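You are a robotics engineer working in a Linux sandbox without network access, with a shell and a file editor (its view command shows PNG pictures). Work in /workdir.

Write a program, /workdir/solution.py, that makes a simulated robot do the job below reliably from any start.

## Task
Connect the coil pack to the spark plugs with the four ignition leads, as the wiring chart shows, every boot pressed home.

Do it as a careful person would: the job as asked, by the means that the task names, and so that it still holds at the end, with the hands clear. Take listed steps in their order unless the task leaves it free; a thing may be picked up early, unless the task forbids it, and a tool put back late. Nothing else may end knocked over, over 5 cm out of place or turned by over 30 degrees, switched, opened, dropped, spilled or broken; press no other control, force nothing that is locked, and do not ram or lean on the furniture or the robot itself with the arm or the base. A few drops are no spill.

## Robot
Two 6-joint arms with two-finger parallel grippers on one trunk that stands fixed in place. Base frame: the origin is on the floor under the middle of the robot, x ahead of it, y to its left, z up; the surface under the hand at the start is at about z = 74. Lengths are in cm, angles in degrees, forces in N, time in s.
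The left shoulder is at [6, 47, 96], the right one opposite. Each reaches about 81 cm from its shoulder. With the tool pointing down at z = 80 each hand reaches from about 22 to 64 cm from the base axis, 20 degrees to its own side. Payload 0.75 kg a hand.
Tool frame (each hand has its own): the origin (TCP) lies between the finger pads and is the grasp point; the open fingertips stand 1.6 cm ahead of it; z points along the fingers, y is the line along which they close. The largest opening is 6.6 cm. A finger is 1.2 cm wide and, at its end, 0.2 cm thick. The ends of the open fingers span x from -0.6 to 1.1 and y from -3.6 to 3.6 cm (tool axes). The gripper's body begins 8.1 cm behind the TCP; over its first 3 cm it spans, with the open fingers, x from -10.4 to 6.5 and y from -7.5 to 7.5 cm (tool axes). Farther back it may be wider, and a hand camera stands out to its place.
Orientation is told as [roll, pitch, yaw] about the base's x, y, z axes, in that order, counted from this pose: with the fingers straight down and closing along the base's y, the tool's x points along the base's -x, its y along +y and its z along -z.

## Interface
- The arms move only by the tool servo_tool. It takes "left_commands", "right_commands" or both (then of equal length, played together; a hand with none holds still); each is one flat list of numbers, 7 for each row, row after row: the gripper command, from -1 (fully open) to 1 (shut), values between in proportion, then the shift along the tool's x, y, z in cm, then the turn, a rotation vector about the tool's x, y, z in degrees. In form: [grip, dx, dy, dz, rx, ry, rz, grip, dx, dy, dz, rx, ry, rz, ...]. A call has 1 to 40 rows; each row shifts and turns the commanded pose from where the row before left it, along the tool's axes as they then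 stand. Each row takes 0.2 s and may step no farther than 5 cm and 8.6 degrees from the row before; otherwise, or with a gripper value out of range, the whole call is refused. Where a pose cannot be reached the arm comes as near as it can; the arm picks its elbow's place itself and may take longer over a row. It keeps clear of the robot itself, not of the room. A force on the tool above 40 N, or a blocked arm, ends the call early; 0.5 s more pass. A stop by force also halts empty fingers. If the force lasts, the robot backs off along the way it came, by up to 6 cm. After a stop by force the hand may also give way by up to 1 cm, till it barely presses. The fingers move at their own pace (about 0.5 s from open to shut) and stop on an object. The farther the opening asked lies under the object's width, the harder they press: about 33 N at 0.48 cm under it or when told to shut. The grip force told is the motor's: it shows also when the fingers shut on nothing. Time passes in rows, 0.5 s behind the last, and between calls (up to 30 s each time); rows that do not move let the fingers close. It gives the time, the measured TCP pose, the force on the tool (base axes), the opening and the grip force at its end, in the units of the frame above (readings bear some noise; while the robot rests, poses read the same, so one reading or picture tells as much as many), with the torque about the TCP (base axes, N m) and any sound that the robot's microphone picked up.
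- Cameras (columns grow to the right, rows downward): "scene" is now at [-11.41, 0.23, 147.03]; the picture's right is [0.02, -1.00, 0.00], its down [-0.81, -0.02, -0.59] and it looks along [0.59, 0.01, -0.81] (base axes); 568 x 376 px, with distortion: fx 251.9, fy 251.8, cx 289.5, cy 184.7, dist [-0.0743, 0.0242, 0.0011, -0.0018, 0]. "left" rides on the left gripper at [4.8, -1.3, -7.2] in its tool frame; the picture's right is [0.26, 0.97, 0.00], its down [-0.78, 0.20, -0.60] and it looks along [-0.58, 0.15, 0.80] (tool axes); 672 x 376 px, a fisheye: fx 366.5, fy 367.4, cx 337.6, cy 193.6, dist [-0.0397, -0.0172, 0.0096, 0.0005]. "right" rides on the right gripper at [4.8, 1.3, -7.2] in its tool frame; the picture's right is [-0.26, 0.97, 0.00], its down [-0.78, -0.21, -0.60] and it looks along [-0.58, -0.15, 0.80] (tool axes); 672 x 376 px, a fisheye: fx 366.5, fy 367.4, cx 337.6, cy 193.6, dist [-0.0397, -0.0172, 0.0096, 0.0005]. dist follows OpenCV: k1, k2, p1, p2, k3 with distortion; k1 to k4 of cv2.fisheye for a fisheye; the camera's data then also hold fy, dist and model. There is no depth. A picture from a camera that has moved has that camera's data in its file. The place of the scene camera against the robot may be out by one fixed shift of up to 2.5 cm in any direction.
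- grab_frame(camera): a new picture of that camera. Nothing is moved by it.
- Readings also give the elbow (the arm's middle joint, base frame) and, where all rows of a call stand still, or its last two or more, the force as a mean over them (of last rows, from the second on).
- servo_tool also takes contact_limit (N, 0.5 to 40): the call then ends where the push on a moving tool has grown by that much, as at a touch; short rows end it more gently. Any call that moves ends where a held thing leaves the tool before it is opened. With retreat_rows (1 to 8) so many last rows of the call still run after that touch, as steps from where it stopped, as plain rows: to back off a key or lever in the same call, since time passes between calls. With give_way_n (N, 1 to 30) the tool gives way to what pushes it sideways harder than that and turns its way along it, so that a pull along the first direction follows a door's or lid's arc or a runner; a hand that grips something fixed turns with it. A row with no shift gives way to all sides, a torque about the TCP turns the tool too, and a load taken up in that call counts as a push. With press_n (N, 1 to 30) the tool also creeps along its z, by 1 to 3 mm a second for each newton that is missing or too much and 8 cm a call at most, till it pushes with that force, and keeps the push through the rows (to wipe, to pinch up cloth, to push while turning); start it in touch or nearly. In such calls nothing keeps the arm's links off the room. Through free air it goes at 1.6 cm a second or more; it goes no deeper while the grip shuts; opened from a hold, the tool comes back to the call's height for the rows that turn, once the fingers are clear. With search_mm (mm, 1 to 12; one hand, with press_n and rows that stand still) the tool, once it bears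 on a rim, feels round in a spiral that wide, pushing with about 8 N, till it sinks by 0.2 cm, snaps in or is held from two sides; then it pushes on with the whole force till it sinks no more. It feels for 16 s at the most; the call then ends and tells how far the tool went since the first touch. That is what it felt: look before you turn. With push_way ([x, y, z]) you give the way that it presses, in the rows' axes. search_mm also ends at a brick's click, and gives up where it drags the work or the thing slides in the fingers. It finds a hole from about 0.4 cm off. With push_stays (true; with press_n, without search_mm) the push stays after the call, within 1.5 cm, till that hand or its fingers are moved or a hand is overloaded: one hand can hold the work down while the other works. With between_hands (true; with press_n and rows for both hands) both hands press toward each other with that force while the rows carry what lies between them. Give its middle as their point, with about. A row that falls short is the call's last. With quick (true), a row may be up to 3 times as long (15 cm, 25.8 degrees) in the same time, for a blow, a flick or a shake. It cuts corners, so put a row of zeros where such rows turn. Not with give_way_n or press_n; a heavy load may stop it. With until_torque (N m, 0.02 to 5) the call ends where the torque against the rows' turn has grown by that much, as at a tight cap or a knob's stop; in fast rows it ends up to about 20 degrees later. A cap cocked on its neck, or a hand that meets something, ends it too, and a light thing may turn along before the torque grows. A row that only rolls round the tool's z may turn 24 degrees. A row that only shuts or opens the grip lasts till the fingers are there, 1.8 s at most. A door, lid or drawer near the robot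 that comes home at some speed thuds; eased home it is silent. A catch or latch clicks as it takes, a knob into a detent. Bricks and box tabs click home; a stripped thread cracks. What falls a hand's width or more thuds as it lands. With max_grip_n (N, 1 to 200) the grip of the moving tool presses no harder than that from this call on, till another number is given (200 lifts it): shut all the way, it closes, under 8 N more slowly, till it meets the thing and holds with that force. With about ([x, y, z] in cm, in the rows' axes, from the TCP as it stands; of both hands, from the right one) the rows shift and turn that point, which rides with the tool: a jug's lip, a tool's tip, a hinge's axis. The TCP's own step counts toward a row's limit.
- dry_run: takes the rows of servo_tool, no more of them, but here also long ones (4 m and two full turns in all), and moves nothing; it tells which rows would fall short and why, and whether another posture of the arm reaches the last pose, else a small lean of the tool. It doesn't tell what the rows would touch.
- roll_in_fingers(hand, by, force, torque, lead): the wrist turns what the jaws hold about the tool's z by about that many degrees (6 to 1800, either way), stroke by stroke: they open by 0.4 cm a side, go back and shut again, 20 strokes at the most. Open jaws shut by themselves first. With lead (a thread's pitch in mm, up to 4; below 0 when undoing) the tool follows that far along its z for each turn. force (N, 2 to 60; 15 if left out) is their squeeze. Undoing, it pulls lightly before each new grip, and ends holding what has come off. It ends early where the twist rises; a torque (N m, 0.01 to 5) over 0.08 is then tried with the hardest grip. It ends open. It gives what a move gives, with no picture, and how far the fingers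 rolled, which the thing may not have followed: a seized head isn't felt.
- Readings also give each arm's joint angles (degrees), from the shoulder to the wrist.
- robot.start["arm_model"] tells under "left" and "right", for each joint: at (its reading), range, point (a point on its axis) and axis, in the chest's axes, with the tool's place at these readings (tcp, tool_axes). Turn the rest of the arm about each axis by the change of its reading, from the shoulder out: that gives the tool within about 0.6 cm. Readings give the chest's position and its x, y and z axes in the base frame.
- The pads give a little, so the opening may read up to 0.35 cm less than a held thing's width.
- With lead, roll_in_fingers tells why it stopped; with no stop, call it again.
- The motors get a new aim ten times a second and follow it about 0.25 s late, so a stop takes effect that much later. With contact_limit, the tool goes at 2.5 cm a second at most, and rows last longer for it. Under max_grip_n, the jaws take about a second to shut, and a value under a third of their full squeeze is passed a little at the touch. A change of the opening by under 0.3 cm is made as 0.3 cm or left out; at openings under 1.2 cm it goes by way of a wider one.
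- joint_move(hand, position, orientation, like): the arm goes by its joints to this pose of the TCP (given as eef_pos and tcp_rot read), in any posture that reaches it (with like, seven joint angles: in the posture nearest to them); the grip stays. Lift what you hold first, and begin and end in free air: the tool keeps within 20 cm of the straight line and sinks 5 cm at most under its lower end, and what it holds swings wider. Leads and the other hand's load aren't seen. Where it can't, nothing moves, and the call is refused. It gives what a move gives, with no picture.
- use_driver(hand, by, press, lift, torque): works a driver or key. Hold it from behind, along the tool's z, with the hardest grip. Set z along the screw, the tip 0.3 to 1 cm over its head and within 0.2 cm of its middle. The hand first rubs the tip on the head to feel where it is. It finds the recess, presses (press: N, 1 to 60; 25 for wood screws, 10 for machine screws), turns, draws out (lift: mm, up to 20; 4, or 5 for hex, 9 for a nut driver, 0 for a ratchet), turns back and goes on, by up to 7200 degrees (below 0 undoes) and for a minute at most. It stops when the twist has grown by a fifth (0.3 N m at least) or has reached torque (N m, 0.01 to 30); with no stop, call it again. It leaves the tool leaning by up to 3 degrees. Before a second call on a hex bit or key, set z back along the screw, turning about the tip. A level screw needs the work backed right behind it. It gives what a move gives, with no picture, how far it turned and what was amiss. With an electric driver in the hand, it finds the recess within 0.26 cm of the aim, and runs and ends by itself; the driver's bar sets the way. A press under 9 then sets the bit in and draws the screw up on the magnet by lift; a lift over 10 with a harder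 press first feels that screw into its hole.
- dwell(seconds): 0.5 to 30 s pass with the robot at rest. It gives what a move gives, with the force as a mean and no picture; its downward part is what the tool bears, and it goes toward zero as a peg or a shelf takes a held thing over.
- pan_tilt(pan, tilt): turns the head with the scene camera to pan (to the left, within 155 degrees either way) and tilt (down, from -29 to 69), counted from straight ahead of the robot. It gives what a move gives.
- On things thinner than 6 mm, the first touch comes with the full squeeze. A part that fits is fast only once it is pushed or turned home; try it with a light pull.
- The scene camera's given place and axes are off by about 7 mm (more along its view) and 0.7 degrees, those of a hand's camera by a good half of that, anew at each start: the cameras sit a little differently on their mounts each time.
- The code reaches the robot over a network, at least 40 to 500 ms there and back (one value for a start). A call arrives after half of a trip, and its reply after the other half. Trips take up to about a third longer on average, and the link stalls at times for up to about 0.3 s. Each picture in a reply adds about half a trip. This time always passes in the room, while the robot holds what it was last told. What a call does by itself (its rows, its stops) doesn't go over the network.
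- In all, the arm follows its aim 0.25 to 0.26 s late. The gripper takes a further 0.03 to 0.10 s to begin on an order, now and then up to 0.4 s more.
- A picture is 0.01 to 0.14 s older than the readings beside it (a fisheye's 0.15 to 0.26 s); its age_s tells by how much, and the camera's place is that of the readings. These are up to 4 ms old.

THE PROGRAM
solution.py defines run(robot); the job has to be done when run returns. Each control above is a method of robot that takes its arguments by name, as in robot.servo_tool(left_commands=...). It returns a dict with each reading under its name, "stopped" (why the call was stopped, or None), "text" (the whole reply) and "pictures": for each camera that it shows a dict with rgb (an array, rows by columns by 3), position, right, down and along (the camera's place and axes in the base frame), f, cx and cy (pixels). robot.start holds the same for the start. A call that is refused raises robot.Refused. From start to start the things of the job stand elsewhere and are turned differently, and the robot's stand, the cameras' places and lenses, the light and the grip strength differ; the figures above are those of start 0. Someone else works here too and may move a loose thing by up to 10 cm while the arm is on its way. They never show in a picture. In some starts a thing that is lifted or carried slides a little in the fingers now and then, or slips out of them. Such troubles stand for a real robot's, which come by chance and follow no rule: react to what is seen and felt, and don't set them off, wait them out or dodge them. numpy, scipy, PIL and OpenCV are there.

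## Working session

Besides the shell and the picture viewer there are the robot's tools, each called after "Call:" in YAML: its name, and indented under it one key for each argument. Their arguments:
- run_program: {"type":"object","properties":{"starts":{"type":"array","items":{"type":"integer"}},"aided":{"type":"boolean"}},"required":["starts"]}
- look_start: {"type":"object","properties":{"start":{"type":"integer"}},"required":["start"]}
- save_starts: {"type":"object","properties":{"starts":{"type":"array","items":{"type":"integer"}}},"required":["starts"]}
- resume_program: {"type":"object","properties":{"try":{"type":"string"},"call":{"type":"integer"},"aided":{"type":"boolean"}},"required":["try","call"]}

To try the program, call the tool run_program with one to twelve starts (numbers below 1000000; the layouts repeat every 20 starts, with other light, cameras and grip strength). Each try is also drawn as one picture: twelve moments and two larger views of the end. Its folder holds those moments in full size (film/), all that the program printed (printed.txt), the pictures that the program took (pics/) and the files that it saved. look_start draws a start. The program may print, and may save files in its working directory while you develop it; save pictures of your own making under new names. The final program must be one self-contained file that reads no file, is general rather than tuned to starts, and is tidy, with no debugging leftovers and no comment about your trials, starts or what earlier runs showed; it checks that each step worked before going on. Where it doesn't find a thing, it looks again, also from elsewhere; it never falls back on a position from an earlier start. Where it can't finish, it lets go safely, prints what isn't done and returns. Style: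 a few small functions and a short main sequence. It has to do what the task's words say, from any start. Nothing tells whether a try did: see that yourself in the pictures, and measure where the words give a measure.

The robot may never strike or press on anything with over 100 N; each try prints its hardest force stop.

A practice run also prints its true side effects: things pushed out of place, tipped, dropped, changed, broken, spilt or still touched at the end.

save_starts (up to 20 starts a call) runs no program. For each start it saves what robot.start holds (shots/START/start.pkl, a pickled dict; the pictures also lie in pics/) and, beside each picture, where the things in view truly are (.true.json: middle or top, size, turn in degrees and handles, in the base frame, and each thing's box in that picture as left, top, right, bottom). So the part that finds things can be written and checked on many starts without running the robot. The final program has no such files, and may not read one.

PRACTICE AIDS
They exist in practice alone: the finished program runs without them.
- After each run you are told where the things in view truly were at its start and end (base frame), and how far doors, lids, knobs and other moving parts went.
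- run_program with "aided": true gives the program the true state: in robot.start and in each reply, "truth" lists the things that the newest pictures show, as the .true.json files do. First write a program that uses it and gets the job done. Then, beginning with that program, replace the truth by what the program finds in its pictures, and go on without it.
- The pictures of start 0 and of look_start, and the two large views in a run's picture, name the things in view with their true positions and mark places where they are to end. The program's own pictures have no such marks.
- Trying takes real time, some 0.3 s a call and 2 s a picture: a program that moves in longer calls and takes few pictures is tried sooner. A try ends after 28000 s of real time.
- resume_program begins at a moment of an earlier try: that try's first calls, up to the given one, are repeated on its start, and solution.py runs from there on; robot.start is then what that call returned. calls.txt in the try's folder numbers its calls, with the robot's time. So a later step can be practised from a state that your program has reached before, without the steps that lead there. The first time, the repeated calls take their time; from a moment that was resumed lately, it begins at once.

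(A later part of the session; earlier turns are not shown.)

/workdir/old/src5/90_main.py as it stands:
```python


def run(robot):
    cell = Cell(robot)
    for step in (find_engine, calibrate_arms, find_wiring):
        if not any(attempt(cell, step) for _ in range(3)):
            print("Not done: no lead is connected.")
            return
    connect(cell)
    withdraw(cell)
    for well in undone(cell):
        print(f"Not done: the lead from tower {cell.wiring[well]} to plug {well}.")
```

```bash
cd /workdir && wc -l src/*.py && cat src/55_snag.py src/60_job.py src/90_main.py
```

```text
  198 src/10_geometry.py
  199 src/20_engine.py
  240 src/25_leads.py
  198 src/30_arm.py
  263 src/40_room.py
  293 src/50_hand.py
   80 src/55_snag.py
  301 src/60_job.py
   12 src/90_main.py
 1784 total


# ---------------------------------------------------------------- a cable that is caught in the chart

def upright(chart):
    return chart @ pose(spin(1, -CHART_LEAN), np.zeros(3))


def caught(cell, arm, leads):
    """Whether a cable runs into the seam between the chart's board and its foot, near this hand's corner."""
    F = upright(cell.chart)
    cables = apply(inv(F), np.vstack([lead.cable for lead in leads]))
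    if box_distance(cables, [[[1.2, -CHART_HALF, 0], [8, CHART_HALF, 3]]]).min() > 0.5:
        return False
    seam = apply(F, grid((-0.4, -0.9), arm.sign * (CHART_HALF - np.arange(0, 7, 0.25)), [0.5]))
    return evidence(cell.watch([arm], seam[::4], 3, 20, 25), seam, CABLE_RADIUS, "blue").max() > -0.2


def astride(arm, F, opening, back=0.0, out=0.0, up=0.0):
    """The tool pose with one fingertip on the seam and the other against the board's side, shifted as told."""
    yaw = np.degrees(np.arcsin(1.7 / max(opening, 3.6)))
    R = spin(2, -arm.sign * yaw) @ spin(1, -31) @ TOOL_DOWN
    inner = np.array([0.5 + back + 0.53 * up, arm.sign * (CHART_HALF + out - opening * R[1, 1]), 0.85 + up])
    return F @ pose(R, inner + R @ [0.5, arm.sign * opening / 2, -1.6])


def bear(arm, T, seconds=0):
    """Moves to a pose in touch with something that gives, and stays there."""
    with suppress(Trouble):
        arm.line(T, step=0.7)
        arm.settle(np.zeros(3), T[:3, 3], T[:3, :3], 0.15, tries=3)
    if seconds:
        arm.reading = arm.robot.dwell(seconds=seconds)


def squeeze_out(cell, arm):
    """Pinches across the chart's corner, which works the cable along the seam and out of it."""
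    F, arm.opening = upright(cell.chart), WIDEST
    cell.travel(arm, arm.solve(astride(arm, F, WIDEST, back=-4, out=1.5, up=4)))
    for out, up in ((1.2, 1.5), (-0.2, 1.5), (-0.2, 0)):
        bear(arm, astride(arm, F, WIDEST, out=out, up=up))
    for _ in range(25):
        before = arm.read("width")
        with suppress(Trouble):
            arm.fingers(before - 1.2 if before > 2.4 else 0)
        bear(arm, astride(arm, F, arm.read("width")), 3)
        if arm.read("width") > before - 0.03:
            break
    for back in (0, -0.5) * 3:  # drawn outward, since the chart springs inward as the cable comes out
        bear(arm, astride(arm, upright(cell.chart_home), arm.read("width"), back, out=3), 8)
    let_go(cell, arm, arm.read("width") + 1.5)
    cell.rest(arm)


def put_back(cell, arm):
    """Takes the chart by the side of its board and slides it to where it stood at first."""
    height, slope, flip = grid((7, 9, 11, 13, 16), np.arange(-30, 41, 10), (90, -90)).T
    grips = pose(spin(0, arm.sign * (90 + slope)) @ spin(2, flip),
                 np.column_stack([0.2 + 0 * height, np.full(len(height), arm.sign * (CHART_HALF - 0.8)), height]))
    start, goal = cell.chart @ grips, cell.chart_home @ grips
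    cost = awkwardness(cell, arm, [(backed(start, 5), 4), (backed(goal, 6), 4)]) + 0.1 * height
    cost += sum(short(arm.ease(arm.solve(T)), 5) ** 2 for T in (start, goal))
    if np.isinf(cost.min()):
        raise Trouble("the chart cannot be put back")
    arm.opening = 4
    cell.travel(arm, arm.solve(backed(start[cost.argmin()], 5)))
    bear(arm, start[cost.argmin()])
    arm.fingers(0)
    bear(arm, goal[cost.argmin()])
    arm.fingers(4)
    arm.line(backed(arm.T, 5), step=1)
    cell.rest(arm)


def free_from_chart(cell, arm):
    squeeze_out(cell, arm)
    find_chart(cell)
    if norm(gap(cell.chart_home, cell.chart) * [0.2, 0.2, 0.2, 1, 1, 1]) > 2.5:
        put_back(cell, arm)
        find_chart(cell)


# ---------------------------------------------------------------- the job

ORDER = "2314"  # the hands come from the sides, so the inner wells go first
ANY_TILT = (35, 15, -5, -25, 55)


def follow_cable(cell, arms, views, black, greys):
    """Traces a lead, and adds views of the place where the trace loses the cable."""
    for _ in range(2):
        lead = trace(views, black, greys)
        unsure = lead.cable[evidence(views, lead.cable, CABLE_RADIUS, "blue") < 0.1]
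        if len(unsure) < 7:
            return lead
        targets = np.vstack([unsure[:7], unsure[3] + 4 * directions(8)])
        views[:] = cell.watch(arms, targets, 2, 24, 15, views)
    return trace(views, black, greys)


def survey(cell, arm, spots):
    """Finds the loose leads around these spots."""
    box = np.maximum(spots.min(0) - 10, [0, -99, TABLE]), spots.max(0) + [10, 10, 12]
    targets = np.vstack([spots, spots + 8 * unit(spots - spots.mean(0)) * [1, 1, 0]])
    views = cell.watch([arm], targets, 4, 28, 35)
    blacks = find_boots(views, BLACK, blue_cloud(views, *box))
    ends = [[black.tip, black.middle, trace(views, black, []).cable[-1]] for black in blacks]
    views = cell.watch([arm], np.vstack(ends or [targets]), 2, 22, 35, views)
    cloud = blue_cloud(views, *box)
    greys, blacks = find_boots(views, GREY, cloud, 0.4), find_boots(views, BLACK, cloud, 0.55)
    blacks = [black for black in blacks if all(norm(black.middle - cell.hole(well)) > 3 for well in cell.fitted)]
    cell.loose[arm] = [follow_cable(cell, [arm], views, black, greys) for black in blacks]
    cell.mind()
    return cell.loose[arm]


def loose_leads(cell, arm):
    """A hand and the leads that it finds: this hand's beside or on the engine, or else the other's."""
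    spots = spot_cables(View(cell.robot.grab_frame(camera="scene")["pictures"]["scene"]))
    aside = apply(inv(cell.engine), spots)[:, 1] * arm.sign
    on_top = apply(cell.engine, grid((-18, -10, -2, 6), (-14, -5, 5, 14), [8]))
    for hand, places in ((arm, spots[aside > 16]), (arm, on_top), (cell.other(arm), spots[aside < -16])):
        cell.rest(cell.other(hand))
        if len(places) > 4 and survey(cell, hand, places):
            return hand, cell.loose[hand]
    raise Trouble("no loose lead is in sight")


def crossings(course, other):
    """The places along a course where another lead crosses it, and how far above it that lead lies there."""
    apart = other.course() - course[:, None]
    crossed = norm(apart[..., :2], axis=-1) < 0.3
    return np.nonzero(crossed)[0], apart[crossed, 2]


def pinned(lead, others):
    """Whether another lead lies across this one."""
    return any((crossings(lead.course(), other)[1] > -0.1).any() for other in others if other is not lead)


def pick_up(cell, grasp):
    """Takes a loose lead and lifts it. Returns it as it lay, in the tool's frame."""
    take(cell, grasp)
    leads = cell.loose[grasp.arm]
    lead = min(leads, key=lambda lead: norm(lead.course() - grasp.boot.middle, axis=-1).min())
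    leads.remove(lead)
    cell.mind()
    hoist(cell, grasp.arm, grasp.held)
    return lead.moved(inv(grasp.T))


def move_lead(cell, arm, leads):
    """Takes a loose lead by whatever can be reached, and lays it out in a free lane."""
    handles = [part for lead in leads for part in (lead.black, lead.grey, *lead.pieces[0], *lead.pieces[1]) if part]
    grasp = best_grasp(cell, [arm], handles, lay_by, ANY_TILT)
    pick_up(cell, grasp)
    cell.mishaps.append(grasp.T)
    T, _ = lay_by(cell, arm, grasp.held)
    bring(cell, arm, grasp.held, shifted(T, 21 * UP), dangling(cell, grasp.held, 0))
    arm.line(T, step=1.2)
    let_go(cell, arm, 2 * grasp.held.kind.radius + 1.4)


def shift_end(cell, grasp, onward, height, strain=None):
    """Lifts one end of a lead to a height over the table and lays it down where onward says. Returns it as it lies."""
    take(cell, grasp)
    arm, held = grasp.arm, grasp.held
    cell.mind(carried=grasp.boot)
    arm.line(shifted(arm.T, max(2.5, TABLE + height - arm.T[2, 3]) * UP), step=0.8)
    T, _ = onward(cell, arm, held)
    bring(cell, arm, held, shifted(T, 5 * UP), strain and strain(held))
    arm.line(T, step=1.2)
    let_go(cell, arm, 2 * held.kind.radius + 1.4)
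    return held.moved(T)


def move_end(cell, lead):
    """Takes the free end of a plugged lead by whatever can be reached, and lays it beside the engine."""
    onward = partial(lay_by, plugged=lead.black)
    grasp = best_grasp(cell, cell.arms, [part for part in (lead.grey, *lead.pieces[1]) if part], onward, ANY_TILT)
    end = shift_end(cell, grasp, onward, 13, partial(tethered, plugged=lead.black))
    lead.grey = Boot(GREY, end.tip, end.way)


def untwist(cell, arm, leads):
    """Of two leads that each lie across the other, lifts an upper end over into the other's loop."""
    ends = []
    for lead, other in itertools.permutations(leads, 2):
        for boot, course in ((lead.black, lead.course()), (lead.grey, lead.course()[::-1])):
            places, heights = crossings(course, other)
            if boot and len(places) and heights[places < places[0] + 8].mean() < 0:
                ends.append((places[0], boot, course[places[-1]], other.cable[[0, -1]].mean(0)))
    if not ends:
        return move_lead(cell, arm, leads)
    _, boot, pivot, mouth = min(ends, key=lambda end: end[0])
    way, reach = unit((mouth - pivot) * [1, 1, 0]), min(norm(boot.middle - pivot), norm(mouth - pivot) - 2)
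    onward = partial(lay_at, middles=[np.r_[(pivot + reach * way)[:2], TABLE + 2.4]], ways=[way], rise=5)
    shift_end(cell, best_grasp(cell, [arm], [boot], onward, ANY_TILT), onward, 7)


def arch(black, grey):
    """The lead between two upright boots, as it is likely to run."""
    t = np.linspace(0, 1, CABLE_LENGTH)[:, None]
    a, b = black.at(BLACK.length), grey.at(GREY.length)
    rise = np.sqrt(max(31 ** 2 - norm(b - a) ** 2, 0))
    return Lead(black, a + (b - a) * t * t * (3 - 2 * t) + UP * 2 * t * (1 - t) * rise, grey)


def fit_black(cell, well, stuck):
    """Fetches a loose lead and plugs its black boot into the well. Leads that lie awkwardly are first laid out anew."""
    hole = cell.hole(well)
    arm, leads = loose_leads(cell, cell.arms[int(WELLS[well][1] < 0)])
    if caught(cell, arm, leads):
        return free_from_chart(cell, arm)
    free = [lead for lead in leads if not pinned(lead, leads)]
    if not free and not stuck:
        return untwist(cell, arm, leads)
    grasp = best_grasp(cell, [arm], [lead.black for lead in free], partial(berth, hole=hole))
    if grasp is None or stuck:
        return move_lead(cell, arm, free or leads)
    held, load = grasp.held, pick_up(cell, grasp)
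    aside = load.cable[-1] - held.tip
    aside = 4.5 * unit(aside - held.way * dot(aside, held.way))
    carry(cell, arm, held, hole, dangling(cell, held, aside), held.at(3) + aside)
    cell.fitted[well] = arch(held.moved(arm.T), Boot(GREY, apply(arm.T, held.at(3) + aside), -UP))
    cell.mind(aimed_at=cell.fitted[well].black)
    plug_in(cell, arm, held, hole)
    cell.home.add(well)
    let_go(cell, arm, 2 * BLACK.radius + 0.9)


def fit_grey(cell, well, tower, stuck):
    """Takes the grey boot of the lead in this well and plugs it into the tower, or first lays it out anew."""
    lead, hole = cell.fitted[well], cell.hole(tower)
    grasp = lead.grey and best_grasp(cell, cell.arms, [lead.grey], partial(berth, hole=hole))
    if not lead.grey and not stuck:
        raise Trouble("the short grey boot is not in sight")
    if grasp is None or stuck:
        return move_end(cell, lead)
    arm, held = grasp.arm, grasp.held
    take(cell, grasp)
    cell.mind(carried=lead.grey)
    arm.line(shifted(arm.T, 2.5 * UP), step=0.8)
    carry(cell, arm, held, hole, tethered(held, lead.black))
    cell.fitted[well] = arch(lead.black, held.moved(arm.T))
    cell.mind(aimed_at=cell.fitted[well].grey)
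    plug_in(cell, arm, held, hole)
    cell.home.add(tower)
    let_go(cell, arm, 2 * GREY.radius + 0.9)


def press_again(cell, boot, name):
    """Presses home a boot that stands in its hole."""
    grasp = best_grasp(cell, cell.arms, [boot], sink=boot.tip[2] - cell.hole(name)[2] + boot.kind.depth)
    take(cell, grasp)
    press_home(grasp.arm, grasp.held, cell.hole(name))
    cell.home.add(name)
    let_go(cell, grasp.arm, 2 * boot.kind.radius + 0.9)


def in_hole(views, kind, hole):
    """The pose of a boot standing in this hole that best fits the views."""
    def prior(tips, _):
        return -2 * (norm((tips - hole)[:, :2], axis=-1) ** 2 + short(tips[:, 2] - hole[2], -kind.depth - 0.2) ** 2)

    guesses = [Boot(kind, hole - share * kind.depth * UP, -UP) for share in (1, 0.6, 0.3)]
    return max((fit_boot(views, guess, 0.2, 3, prior) for guess in guesses), key=lambda boot: boot.score)


def check_hole(cell, views, kind, name):
    """The boot that stands in this hole, if any, and notes whether it is home. In doubt it looks from nearer."""
    hole = cell.hole(name)
    boot = in_hole(views, kind, hole)
    if boot.score < 0.33 or boot.tip[2] > hole[2] - kind.depth + 0.25:
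        boot = in_hole(cell.watch(cell.arms, hole + np.outer([1, 2, 3], UP), 3, 19, 15), kind, hole)
    missing = boot.tip[2] - hole[2] + kind.depth
    present = boot.score > 0.25 and missing < kind.depth
    if present and missing < (0.4 if name in cell.home else 0.2):
        cell.home.add(name)
    else:
        cell.home.discard(name)
    return boot if present else None


def loose_end(cell, views, lead):
    """The grey boot in which the lead's cable ends, from a closer look."""
    way = unit(lead.cable[-1] - lead.cable[-3])
    targets = lead.cable[-1] + np.outer(np.arange(-1, 5), way)
    views = views + cell.watch(cell.arms, targets, 2, 19, 15)
    guesses = [Boot(GREY, lead.cable[-1] + (GREY.length + on) * way, way) for on in (-1, 0, 1)]
    grey = max((fit_boot(views, guess, 0.4, 8) for guess in guesses), key=lambda boot: boot.score)
    return grey if grey.score > 0.3 else None


def inspect(cell):
    """Looks over the leads on the engine: how they run, and which of their boots are home."""
    if not cell.fitted:
        return
    cell.mind()
    targets = np.vstack([lead.course()[30::20 if cell.wiring[well] in cell.home else 8] for well, lead in cell.fitted.items()])
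    views = cell.watch(cell.arms, targets[cell.from_things(targets) > 0], 5, 28, 15)
    for well, lead in list(cell.fitted.items()):
        black, tower = check_hole(cell, views, BLACK, well), cell.wiring[well]
        if black is None:
            del cell.fitted[well]
            cell.home.discard(tower)
            continue
        expected = lead.grey and norm(lead.grey.tip - cell.hole(tower)) < 4
        grey = check_hole(cell, views, GREY, tower) if expected else None
        lead = cell.fitted[well] = follow_cable(cell, cell.arms, views, black, [grey] if grey else [])
        cell.mind()
        lead.grey = grey or loose_end(cell, views, lead)
    cell.mind()
    for arm in cell.arms:
        cell.rest(arm)


def advance(cell, well, stuck):
    """Takes the next step toward the lead between this well and its tower."""
    lead, tower = cell.fitted.get(well), cell.wiring[well]
    if lead is None:
        fit_black(cell, well, stuck)
    elif well not in cell.home:
        press_again(cell, lead.black, well)
    elif lead.grey and norm(lead.grey.tip - cell.hole(tower) + 0.8 * UP) < 0.8:
        press_again(cell, lead.grey, tower)
    else:
        fit_grey(cell, well, tower, stuck)


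def back_off(cell, arm):
    """Moves the hand a little, the way that frees it most."""
    q = arm.solve(shifted(arm.T, 3 * directions(60)))
    freedom = np.minimum(cell.clearances(arm, q, arm.opening), 3) @ [2, 2, 1] + np.minimum(arm.ease(q), 3)
    arm.line(arm.tool(q[freedom.argmax()]), step=1)


def withdraw(cell):
    """Puts back whatever the hands hold, lets go and brings them to rest."""
    for arm in sorted(cell.arms, key=lambda arm: arm.trail is not None):
        with suppress(Trouble):
            arm.relax()
            if arm.trail and arm.read("width") > 0.3:
                arm.retrace()
        with suppress(Trouble):
            if arm.opening < WIDEST:
                let_go(cell, arm, max(arm.opening, arm.read("width") + 1.5))
        for _ in range(3):
            with suppress(Trouble):
                cell.rest(arm)
                break
            with suppress(Trouble):
                back_off(cell, arm)
        arm.relax()


def attempt(cell, step, *arguments):
    """Tries a step. Tells whether it worked; if not, the hands are drawn back."""
    try:
        step(cell, *arguments)
        return True
    except Trouble as trouble:
        print("Setback:", trouble)
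        cell.mishaps += [arm.T for arm in cell.arms if arm.opening < WIDEST]
        withdraw(cell)
        return False


def undone(cell):
    return [well for well in ORDER if not {well, cell.wiring[well]} <= cell.home]


def connect(cell):
    """Works at one well after the other, looking after each step. A well that gives trouble waits till later."""
    steps, idle = dict.fromkeys(ORDER, 0), dict.fromkeys(ORDER, 0)
    while undone(cell) and sum(steps.values()) < 48:
        well, before = min(undone(cell), key=lambda well: steps[well] // 10), set(cell.home)
        attempt(cell, advance, well, idle[well] % 4 == 3)
        any(attempt(cell, inspect) for _ in range(3))
        steps[well] += 1
        idle[well] = 0 if cell.home - before else idle[well] + 1


def run(robot):
    cell = Cell(robot)
    for step in (find_engine, calibrate_arms, find_chart):
        if not any(attempt(cell, step) for _ in range(3)):
            print("Not done: no lead is connected.")
            return
    connect(cell)
    withdraw(cell)
    for well in undone(cell):
        print(f"Not done: the lead from tower {cell.wiring[well]} to plug {well}.")
```

```bash
cd /workdir && cat src/30_arm.py src/40_room.py
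```

```text
# ---------------------------------------------------------------- the arms

FLANGE = np.array([[0.0, 0.0, 1.0], [0.0, 1.0, 0.0], [-1.0, 0.0, 0.0]])
MID_POSTURE = np.array([55.0, 25.0, 80.0, 0.0, 70.0, 20.0])
ERROR_DOUBT = np.r_[1.2, 1.0, 1.2, 3.0, 2.0, 3.0, [0.3] * 6, [0.4] * 3, [0.35] * 3]
SAG = np.array([0.0, -0.6, -0.2, 0.0, 0.0, 0.0])  # the lead that a joint needs against gravity
FRICTION = np.array([0.25, 0.55, 0.45, 0.25, 0.2, 0.3])  # and against its friction
WIDEST = 6.6
HAND_BOXES = np.array([[[-2.3, -7.7, -10], [2.3, 7.7, -7.5]], [[2.3, -2.5, -9.5], [6.5, 2.5, -7.2]],
                       [[-10.4, -3, -13.5], [0, 3, -10]], [[-3.5, -3.5, -22], [3.5, 3.5, -10]]])
HAND_POINTS = np.vstack([grid(*map(np.linspace, low, high, np.int_((high - low) / 3.2) + 2)) for low, high in HAND_BOXES])
FINGER = np.array([[1.6, -0.5, 1.1, 0.25], [0, -0.9, 1.5, 0.9], [-1.5, -1.4, 1.9, 1.6], [-3, -2, 2.4, 2.3],
                   [-5.3, -2.7, 3.1, 2.8]])  # sections: z, from x, to x, thickness


def finger_sections(z):
    return [np.interp(-z, -FINGER[:, 0], FINGER[:, k]) for k in (1, 2, 3)]


def finger_points(opening):
    """Points along the edges of both fingers, in the tool frame."""
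    z = np.array([1.6, 0.8, 0, -1, -2, -3.2, -4.5, -6])
    x0, x1, thick = finger_sections(z)
    return np.vstack([np.column_stack([x, side * (opening / 2 + out * thick), z])
                      for side in (-1, 1) for x in (x0, x1) for out in (0, 1)])


def finger_boxes(opening, slices):
    """Both fingers as stacks of boxes in the tool frame."""
    z = 1.6 - 9.1 * np.linspace(0, 1, slices + 1) ** 1.5
    x0, x1, thick = finger_sections((z[1:] + z[:-1]) / 2)
    inner = np.full(slices, opening / 2)
    return np.vstack([np.transpose([[x0, y0, z[1:]], [x1, y1, z[:-1]]], (2, 0, 1))
                      for y0, y1 in ((inner, inner + thick), (-inner - thick, -inner))])


def hand_boxes(opening):
    """The hand as boxes in the tool frame, with the gap between its fingers filled."""
    one, other = np.split(finger_boxes(opening, 5), 2)
    return np.vstack([HAND_BOXES, np.stack([other[:, 0], one[:, 1]], 1)])


class Arm:
    """One arm. Its poses and joint angles q are the true ones: readings corrected by the calibration."""

    def __init__(self, robot, side):
        model = robot.start["arm_model"][side]
        points = np.array(model["point"])
        upper = points[3] - points[1]
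        self.robot, self.side, self.sign = robot, side, 1 if side == "left" else -1
        self.mirror = np.array([-self.sign, 1, 1, -self.sign, 1, -self.sign])
        self.shoulder = points[1] + robot.start["chest position"]
        self.lengths = norm(upper), norm(points[5] - points[3]), norm(model["tcp"] - points[5])
        self.bend = np.degrees(np.arctan2(norm(upper[:2]), upper[2])) * np.sign(upper[0]) - model["at"][1]
        self.limits = np.delete(model["range"], 2, 0) + np.array([7, -7])
        self.errors = np.zeros(18)  # joint offsets, joint slopes, the camera's turn and shift on its mount
        self.reading, self.opening, self.snapped = robot.start, WIDEST, False
        self.aim = self.read_pose()
        self.field = View(robot.start["pictures"][side])  # the camera's field of view, in the tool frame
        self.field.T = self.mount = inv(self.aim) @ self.field.T
        self.field.block(np.eye(4), finger_boxes(WIDEST - 0.3, 20))
        self.trail = None  # the postures since the thing in the fingers was picked up

    def chain(self, q):
        """The elbow, the wrist and the tool's pose."""
        a = np.moveaxis(q * self.mirror, -1, 0)
        base = spin(2, a[0])
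        elbow = self.shoulder + (base @ spin(1, a[1] + self.bend - 90))[..., 0] * self.lengths[0]
        fore = base @ spin(1, a[1] + a[2] - 90)
        wrist = elbow + fore[..., 0] * self.lengths[1]
        hand = fore @ spin(0, a[3]) @ spin(1, a[4]) @ spin(0, a[5])
        return elbow, wrist, pose(hand @ FLANGE, wrist + hand[..., 0] * self.lengths[2])

    def tool(self, q):
        return self.chain(q)[2]

    def solve(self, T):
        """The joint angles for a pose, with the elbow up and the wrist bent forward; a stretched arm if too far."""
        upper, fore, hand = self.lengths
        x, y, z = np.moveaxis(apply(T, [0, 0, -hand]) - self.shoulder, -1, 0)
        fold = np.arccos(np.clip((x * x + y * y + z * z - upper ** 2 - fore ** 2) / (2 * upper * fore), -1, 1))
        lean = np.arctan2(np.hypot(x, y), z) - np.arctan2(fore * np.sin(fold), upper + fore * np.cos(fold))
        swing, lean, fold = np.degrees([np.arctan2(y, x), lean, fold])
        M = transposed(spin(2, swing) @ spin(1, lean + fold - 90)) @ T[..., :3, :3] @ FLANGE.T
        M = np.moveaxis(M, (-2, -1), (0, 1))
        wrist = np.arctan2(M[1, 0], -M[2, 0]), np.arccos(np.clip(M[0, 0], -1, 1)), np.arctan2(M[0, 1], M[0, 2])
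        return np.stack([swing, lean - self.bend, fold + self.bend, *np.degrees(wrist)], -1) * self.mirror

    def ease(self, q):
        """How many degrees the joints are from their limits and from a stretched elbow or wrist."""
        inside = np.minimum(q - self.limits[:, 0], self.limits[:, 1] - q).min(-1)
        return np.minimum.reduce([inside, q[..., 2] - 27, q[..., 4] - 12, 150 - q[..., 2]])

    def slip(self, q, errors=None):
        """What the true joint angles have beyond their readings."""
        errors = self.errors if errors is None else errors
        return errors[:6] + errors[6:12] * np.radians(q - MID_POSTURE)

    def camera(self, q_read, errors=None):
        errors = self.errors if errors is None else errors
        return self.tool(q_read + self.slip(q_read, errors)) @ self.mount @ nudge(errors[12:])

    def read(self, name):
        return self.reading[f"{self.side}_{name}"]

    def read_pose(self):
        R = Rotation.from_euler("xyz", self.read("tcp_rot"), degrees=True).as_matrix()
        return pose(R @ TOOL_DOWN, self.read("eef_pos"))

    @property
    def q(self):
        q = self.solve(self.read_pose())
        return q + self.slip(q)

    @property
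    def T(self):
        return self.tool(self.q)

    def relax(self):
        """Commands the pose that just keeps the arm where it is, which ends any push."""
        self.aim = self.tool(self.solve(self.read_pose()) + SAG)
        angles = Rotation.from_matrix(self.aim[:3, :3] @ TOOL_DOWN).as_euler("xyz", degrees=True)
        with suppress(self.robot.Refused):
            self.reading = self.robot.joint_move(hand=self.side, position=self.aim[:3, 3].tolist(),
                                                 orientation=angles.tolist(), like=self.read("joint angles"))

    def send(self, poses, **options):
        """Plays commanded poses, one a row."""
        rows = []
        for B in poses:
            d = gap(self.aim, B)
            n = int(max(1, np.ceil(norm(d[:3]) / 8.4), np.ceil(norm(d[3:]) / 4.8)))
            start = self.aim
            for k in range(1, n + 1):
                step = gap(self.aim, start @ nudge(d * k / n))
                rows.append([1 - 2 * self.opening / WIDEST, *step[3:], *step[:3]])
                self.aim = start @ nudge(d * k / n)
        for i in range(0, len(rows), 40):
            commands = {self.side + "_commands": np.ravel(rows[i:i + 40]).tolist()}
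            self.reading = self.robot.servo_tool(**commands, **options)
            self.snapped |= "snap" in str(self.reading.get("heard"))
            stopped = self.reading["stopped"] or "out of reach" in self.reading["text"] and "out of reach"
            if stopped:
                self.relax()
                raise Trouble(f"the {self.side} arm was stopped ({stopped})")

    def follow(self, path, **options):
        """Runs through true joint angles, leading each joint by what it trails."""
        if self.trail:
            self.trail += list(path)
        lead = SAG + FRICTION * np.tanh(np.diff([self.q, *path], axis=0) / 0.15)
        self.send(self.tool(path - self.slip(path - self.slip(path)) + lead), **options)

    def line(self, T, step=2.0, **options):
        self.follow(self.solve(between(self.T, T, step)), **options)

    def retrace(self):
        """Goes back the way it came since it picked something up."""
        trail, self.trail = np.array(self.trail), None
        self.follow(trail[np.abs(trail - self.q).max(1).argmin()::-1])

    def fingers(self, opening):
        self.opening = opening
        self.send([self.aim] * 2)

    def correct(self, point, goal, R, fine=0.03):
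        """One command that takes a point of the tool frame to the goal, with a lead against the joints' friction."""
        q, read, ordered = self.q, self.solve(self.read_pose()), self.solve(self.aim)
        need = self.solve(pose(R, goal - R @ point)) - q
        need[3:] *= np.abs(need[3:]) > 0.4
        need[:3] = 0
        here = apply(self.tool(q + need), point)
        J = (apply(self.tool(q + need + np.eye(6)[:3]), point) - here).T
        need[:3] = np.linalg.solve(J, goal - here)
        least = SAG + 0.6 * FRICTION * np.sign(need)
        lead = np.where(need > 0, np.maximum(ordered - read, least), np.minimum(ordered - read, least))
        lead = np.clip(lead, SAG - 3 * FRICTION, SAG + 3 * FRICTION)
        moves = np.abs(need) * np.r_[norm(J, axis=0), 1, 1, 1] > fine
        self.send([self.tool(np.where(moves, read + need + lead, ordered))])

    def settle(self, point, goal, R, within, tries=8):
        """Works a point of the tool frame onto the goal. Returns how far off it stays."""
        for _ in range(tries):
            if norm(goal - apply(self.T, point)) < within:
                break
            self.correct(point, goal, R, within / 2)
        return norm(goal - apply(self.T, point))

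    def press(self, force, R, twist=0.0, circle=0.0):
        """Pushes straight down at the orientation R, twisting to and fro or circling, which frees what would jam."""
        phases = np.r_[0, 0, 0, np.arange(45, 721, 45), 0, 0]
        places = self.aim[:3, 3] + circle * spin(2, phases)[..., 0] * (phases > 0)[:, None]
        with suppress(Trouble):
            self.send(pose(spin(2, twist * np.sin(np.radians(phases))) @ R, places),
                      press_n=force, push_way=(-UP @ self.aim[:3, :3]).tolist(), give_way_n=1)
        self.aim = self.read_pose()


# ---------------------------------------------------------------- moving about and looking

ROBOT_BOXES = np.array([[[-40, -65, 0], [18.5, 65, 83]], [[-2, 39, 0], [14, 55, 100]], [[-2, -55, 0], [14, -39, 100]]])


class Cell:
    """The robot and what it knows of the room."""

    def __init__(self, robot):
        self.robot = robot
        self.arms = [Arm(robot, "left"), Arm(robot, "right")]
        self.random = np.random.default_rng(0)
        self.engine = self.chart = self.chart_home = self.wiring = None
        self.sightings = []
        self.fitted = {}  # the leads on the engine, by well
        self.loose = {arm: [] for arm in self.arms}  # the leads that lie about
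        self.home = set()  # the wells and towers whose boots are pressed home
        self.mishaps = []  # the tool poses that were tried in vain
        self.mind()

    def other(self, arm):
        return self.arms[arm is self.arms[0]]

    def hole(self, name):
        return apply(self.engine, {**WELLS, **TOWERS}[name])

    def mind(self, **exceptions):
        """Makes the known leads the obstacles."""
        leads = itertools.chain(self.fitted.values(), *self.loose.values())
        self.obstacles = cKDTree(np.vstack([np.zeros(3)] + [lead.points(**exceptions) for lead in leads]))

    def from_things(self, points):
        """Each point's distance from the engine and the chart; from anywhere these may be, till they are found."""
        if self.engine is None:
            return points[..., 2] - TABLE - 10
        local = apply(inv(self.engine), points)
        if self.chart is None:
            chart = np.maximum(0.85 * (8.5 - local[..., 0]) + 0.4 * local[..., 2], np.abs(local[..., 1]) - 36)
            chart = np.maximum(chart, local[..., 2] - 28)
        else:
            chart = box_distance(apply(inv(self.chart), points), CHART_BOX) - 0.7
        return np.minimum(box_distance(local, ENGINE_BOXES), chart)

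    def from_room(self, points):
        return np.minimum.reduce([self.from_things(points), box_distance(points, ROBOT_BOXES), points[..., 2] - TABLE])

    def from_leads(self, points, reach=4):
        return np.minimum(self.obstacles.query(points, distance_upper_bound=reach)[0], reach) - CABLE_RADIUS

    def from_arm(self, arm, points):
        elbow, wrist, T = arm.chain(arm.q)
        hand = box_distance(apply(inv(T), points), hand_boxes(arm.read("width")))
        share = np.clip(dot(points - elbow, wrist - elbow) / dot(wrist - elbow, wrist - elbow), 0, 1)
        return np.minimum(hand, norm(points - elbow - share * (wrist - elbow), axis=-1) - 4.5)

    def clearances(self, arm, q, opening, load=None):
        """How far the fingers (with their load) and the rest of the hand stay from solid things, and all from leads."""
        elbow, wrist, T = arm.chain(q)
        carried = apply(T, np.zeros((0, 3)) if load is None else load)
        forearm = np.linspace(elbow, wrist, 7, axis=-2) - 4 * UP
        parts = np.hstack([apply(T, finger_points(opening)), carried]), np.hstack([apply(T, HAND_POINTS), forearm])
        solid = [np.minimum(self.from_room(p), self.from_arm(self.other(arm), p) - 2).min(-1) for p in parts]
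        near = self.obstacles.data[cKDTree(apply(T, [0, 0, -8])).query(self.obstacles.data)[0] < 15]
        hand = box_distance(apply(inv(T), near), hand_boxes(opening)).min(-1, initial=4) - CABLE_RADIUS
        return np.stack([*solid, np.minimum(hand, self.from_leads(np.hstack([carried, forearm])).min(-1))], -1)

    def route(self, arm, goal, load=None, strain=None):
        """A way to the goal in joint space, bent to keep clear of things; None if there is none."""
        start, wanted = arm.q, np.array([2.5, 3.0, 2.0])
        least = np.minimum(self.clearances(arm, np.array([start, goal]), arm.opening, load).min(0), wanted)

        def way(bends, steps):
            t = np.linspace(0, 1, steps + 1)[:, None]
            bend = (bends[..., None, :6] * (1 - t) + bends[..., None, 6:] * t) * np.abs(np.sin(np.pi * t)) ** 0.8
            return start + (goal - start) * t + bend

        def judge(q):
            clear = self.clearances(arm, q.reshape(-1, 6), arm.opening, load).reshape(*q.shape[:-1], 3)
            T = arm.tool(q)
            faults = short(clear, wanted) ** 2 @ [2, 2, 1] + 20 * short(clear[..., 2], 0.3)
            faults += 0.3 * short(arm.ease(q), 3) ** 2 + (strain(T) if strain else 0)
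            lengths = norm(np.diff(T[..., :3, 3], axis=-2), axis=-1) + 0.1 * norm(np.diff(q, axis=-2), axis=-1)
            return ((0.3 + faults[..., 1:] + faults[..., :-1]) * lengths).sum(-1), clear.min(-2), arm.ease(q).min(-1)

        best, spread = np.zeros(12), np.tile([7, 6, 9, 12, 12, 12], 2)
        _, clear, ease = judge(way(best, 24))
        if (clear < least - 0.1).any() or ease < 0 or strain:
            bends = np.tile(grid(np.arange(-36, 37, 12), np.arange(-30, 21, 10), np.arange(-30, 46, 15), [0], [0], [0]), 2)
            for steps in (14, 17, 20, 23, 26, 30):
                elite = bends[np.argsort(judge(way(bends, steps))[0])[:8]]
                best, spread = elite[0], 0.6 * spread + 0.25 * elite.std(0)
                bends = best + spread * np.vstack([np.zeros(12), self.random.normal(size=(50, 12))])
            _, clear, ease = judge(way(best, 30))
        if (clear[:2] < np.minimum(least[:2], 1.2) - 0.4).any() or ease < min(-4, arm.ease(start) - 1):
            return None
        fine = way(best, 200)
        effort = np.maximum(norm(np.diff(arm.tool(fine)[:, :3, 3], axis=0), axis=-1) / 3.5,
                            np.abs(np.diff(fine, axis=0)).max(-1) / 7).cumsum() * (1 if load is None else 1.5)
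        shares = (1 - np.cos(np.linspace(0, np.pi, int(1.25 * effort[-1]) + 3)[1:])) / 2
        return fine[1:][np.searchsorted(effort / effort[-1], shares)]

    def travel(self, arm, goal, **options):
        path = self.route(arm, goal, **options)
        if path is None:
            raise Trouble(f"the {arm.side} arm finds no way to {arm.tool(goal)[:3, 3].round()}")
        arm.follow(path)

    def resting(self, arm):
        return arm.solve(pose(spin(2, -20 * arm.sign) @ TOOL_DOWN, [29, 40 * arm.sign, 104]))

    def rest(self, arm):
        if np.abs(arm.q - self.resting(arm)).max() > 6:
            self.travel(arm, self.resting(arm))
        arm.opening = WIDEST

    def snapshot(self, arm):
        """A picture from a hand at rest, placed by the arm's joints."""
        arm.send([arm.aim])
        view = View(self.robot.grab_frame(camera=arm.side)["pictures"][arm.side])
        view.q_read = arm.solve(view.T @ inv(arm.mount))
        view.T = arm.camera(view.q_read)
        view.block(arm.T, finger_boxes(arm.read("width") + 0.2 * (arm.opening == 0), 20))
        return view

    def look(self, arm, anchor=True):
        """A picture from a hand that knows what is hidden in it; placed by the engine's marks where these show."""
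        view, other = self.snapshot(arm), self.other(arm)
        view.block(other.T, np.vstack([HAND_BOXES, finger_boxes(other.read("width"), 12)]))
        view.block(self.engine, ENGINE_BOXES)
        if self.chart is not None:
            view.block(self.chart, CHART_BOX)
        if anchor:
            register(view, self.engine, rough=False)
        return view

    def aimed(self, arm, target, azimuth, elevation, roll, distance):
        """The joint angles that point the hand's camera at a target."""
        R = spin(2, azimuth) @ spin(1, elevation)
        eye = target - R[..., 0] * np.expand_dims(distance, -1)
        R = R @ spin(0, roll) @ FLANGE @ spin(2, 90 + 15 * arm.sign) @ spin(0, -8)
        return arm.solve(pose(R, eye) @ inv(arm.mount @ nudge(arm.errors[12:])))

    def safe_to_look(self, arm, q):
        q = q[arm.ease(q) > 3]
        return q[(self.clearances(arm, q, WIDEST) > [4.5, 4.5, 3]).all(-1)] if len(q) else q

    def go_to_first(self, arm, postures):
        """Moves the open hand to the first of the postures that it finds a way to."""
        arm.opening = WIDEST
        path = next((p for p in (self.route(arm, q) for q in postures[:4]) if p is not None), None)
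        if path is not None:
            arm.follow(path)
        return path is not None

    def viewpoints(self, arm, targets, distance, lowest):
        """Postures to look from, and what each would tell about the places of the targets."""
        n, draw = 1500, self.random.uniform
        aims = targets.mean(0) + (self.random.choice(targets, n) - targets.mean(0)) * draw(0, 0.6, (n, 1))
        q = self.aimed(arm, aims + draw(-0.12, 0.12, (n, 3)) * distance, draw(-150, 60, n) * arm.sign,
                       draw(lowest, 88, n), draw(-50, 50, n), distance * draw(1, 1.35, n))
        q = self.safe_to_look(arm, q)[:220]
        T = arm.tool(q)
        pixels, _, seen = arm.field.sight(apply(inv(T), targets))
        seen &= (np.abs(pixels / arm.field.size - 0.5) < 0.46).all(-1)
        eyes = apply(T, arm.mount[:3, 3])[:, None]
        rays = (targets[:, None] + unit(eyes - targets)[:, :, None] * np.arange(1.6, 18, 1.1)[:, None])[seen]
        clear = np.minimum(self.from_things(rays), self.from_arm(self.other(arm), rays)).min(-1) > 0
        weights = seen * 1.0
        weights[seen] = clear * np.where(self.from_leads(rays, 1.2).min(-1) > 0.45, 1, 0.1)
        return q, knowledge(eyes, targets, weights)

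    def watch(self, arms, targets, count, distance, lowest, earlier=()):
        """Takes that many more pictures, each from where it tells most about the places of the targets."""
        views = list(earlier)
        for _ in range(count):
            known = 0.05 * np.eye(3) + sum(knowledge(view.eye, targets, view.sight(targets)[2]) for view in views)
            choices = []
            for arm in arms:
                q, news = self.viewpoints(arm, targets, distance, lowest)
                gain = np.linalg.slogdet(known + news)[1].mean(-1) - 0.002 * np.abs(q - arm.q).max(-1)
                choices.append((gain.max(initial=-99), arm, q[np.argsort(-gain)]))
            for _, arm, q in sorted(choices, key=lambda choice: -choice[0]):
                if self.go_to_first(arm, q):
                    views.append(self.look(arm))
                    break
        return views

    def calibrate(self, arm):
        """Takes a picture of the engine, and fits the engine's pose and both arms' errors to all such pictures."""
        view = self.snapshot(arm)
        covariance = register(view, self.engine, rough=True)
        if covariance is None:
            return
        weight = np.linalg.cholesky(inv(covariance + np.diag([0.1] * 3 + [0.05] * 3) ** 2)).T
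        self.sightings.append((arm, view.q_read, inv(self.engine) @ view.T, weight))

        def unpack(x):
            return pose(spin(2, x[0]), [x[1], x[2], TABLE]), dict(zip(self.arms, x[3:].reshape(2, -1)))

        def misfit(x):
            E, errors = unpack(x)
            seen = [W @ gap(E @ local, a.camera(q, errors[a])) for a, q, local, W in self.sightings]
            return np.r_[np.ravel(seen), x[3:] / np.tile(ERROR_DOUBT, 2)]

        x = np.r_[turn_of(self.engine[:3, :3])[2], self.engine[:2, 3], self.arms[0].errors, self.arms[1].errors]
        self.engine, errors = unpack(least_squares(misfit, x, loss="soft_l1", f_scale=2, max_nfev=8, x_scale="jac").x)
        for a in self.arms:
            a.errors = errors[a]


def knowledge(eye, targets, weights):
    """What a look from the eye tells about each target's place: much across the line of sight, nothing along it."""
    ray = unit(targets - eye)[..., None]
    return (np.eye(3) - ray * transposed(ray)) * (weights * (30 / norm(targets - eye, axis=-1)) ** 2)[..., None, None]


def find_engine(cell):
    """Clears the head's view and finds the engine roughly."""
    for arm in cell.arms:
        arm.relax()
        arm.line(arm.tool(cell.resting(arm)), step=3)
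    for tilt in (52, 45, 60):
        cell.robot.pan_tilt(pan=0, tilt=tilt)
        cell.engine = spot_engine(View(cell.robot.grab_frame(camera="scene")["pictures"]["scene"]))
        if cell.engine is not None:
            return
    raise Trouble("the engine is not in sight")


def calibrate_arms(cell):
    """Lets each hand look at the engine from many sides, which tells how far its readings are off."""
    changes = grid((0, -12, 12, -25, 25), (0, -10, 10, -20), (0, -25, 25), (0, 4, 8))
    changes = changes[np.argsort(norm(changes / [12, 10, 25, 4], axis=-1))]
    for arm in cell.arms:
        for wish in ((25, 55, 0), (55, 35, 0), (60, 65, 70), (90, 60, 30), (-10, 40, 0), (0, 70, -60), (30, 28, -30)):
            angles = (np.r_[wish, 28] + changes) * [-arm.sign, 1, -arm.sign, 1]
            if cell.go_to_first(arm, cell.safe_to_look(arm, cell.aimed(arm, apply(cell.engine, [-7, 0, 5]), *angles.T))):
                cell.calibrate(arm)
        cell.rest(arm)
        if sum(sighting[0] is arm for sighting in cell.sightings) < 4:
            raise Trouble(f"the {arm.side} hand's camera does not find the engine")


def find_chart(cell):
    """Finds the chart, and reads from it which tower belongs to each well."""
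    place, views = np.r_[apply(cell.engine, [12, 0, 0])[:2], 0], []
    angles = grid(np.arange(-40, 41, 10), (25, 33, 41), (-25, 0, 25), (34, 38, 42))
    angles = angles[np.argsort(norm((angles - [0, 30, 0, 38]) / [15, 10, 15, 6], axis=-1))]
    for arm, aside in zip(itertools.cycle(cell.arms), (0, 0, -7, 7, 9, -9, -18, 18)):
        target = apply(chart_pose(place), [0, aside - 2, 17])
        if cell.go_to_first(arm, cell.safe_to_look(arm, cell.aimed(arm, target, *angles.T))):
            views.append(cell.look(arm))
            cell.rest(arm)
            place, count = locate_chart(views, place)
            if len(views) > 1 and count >= (6 if cell.wiring else 7):
                cell.wiring = cell.wiring or read_chart(views, chart_pose(place))
                if cell.wiring:
                    cell.chart = chart_pose(place)
                    cell.chart_home = cell.chart if cell.chart_home is None else cell.chart_home
                    return
    raise Trouble("the wiring chart cannot be read")
```

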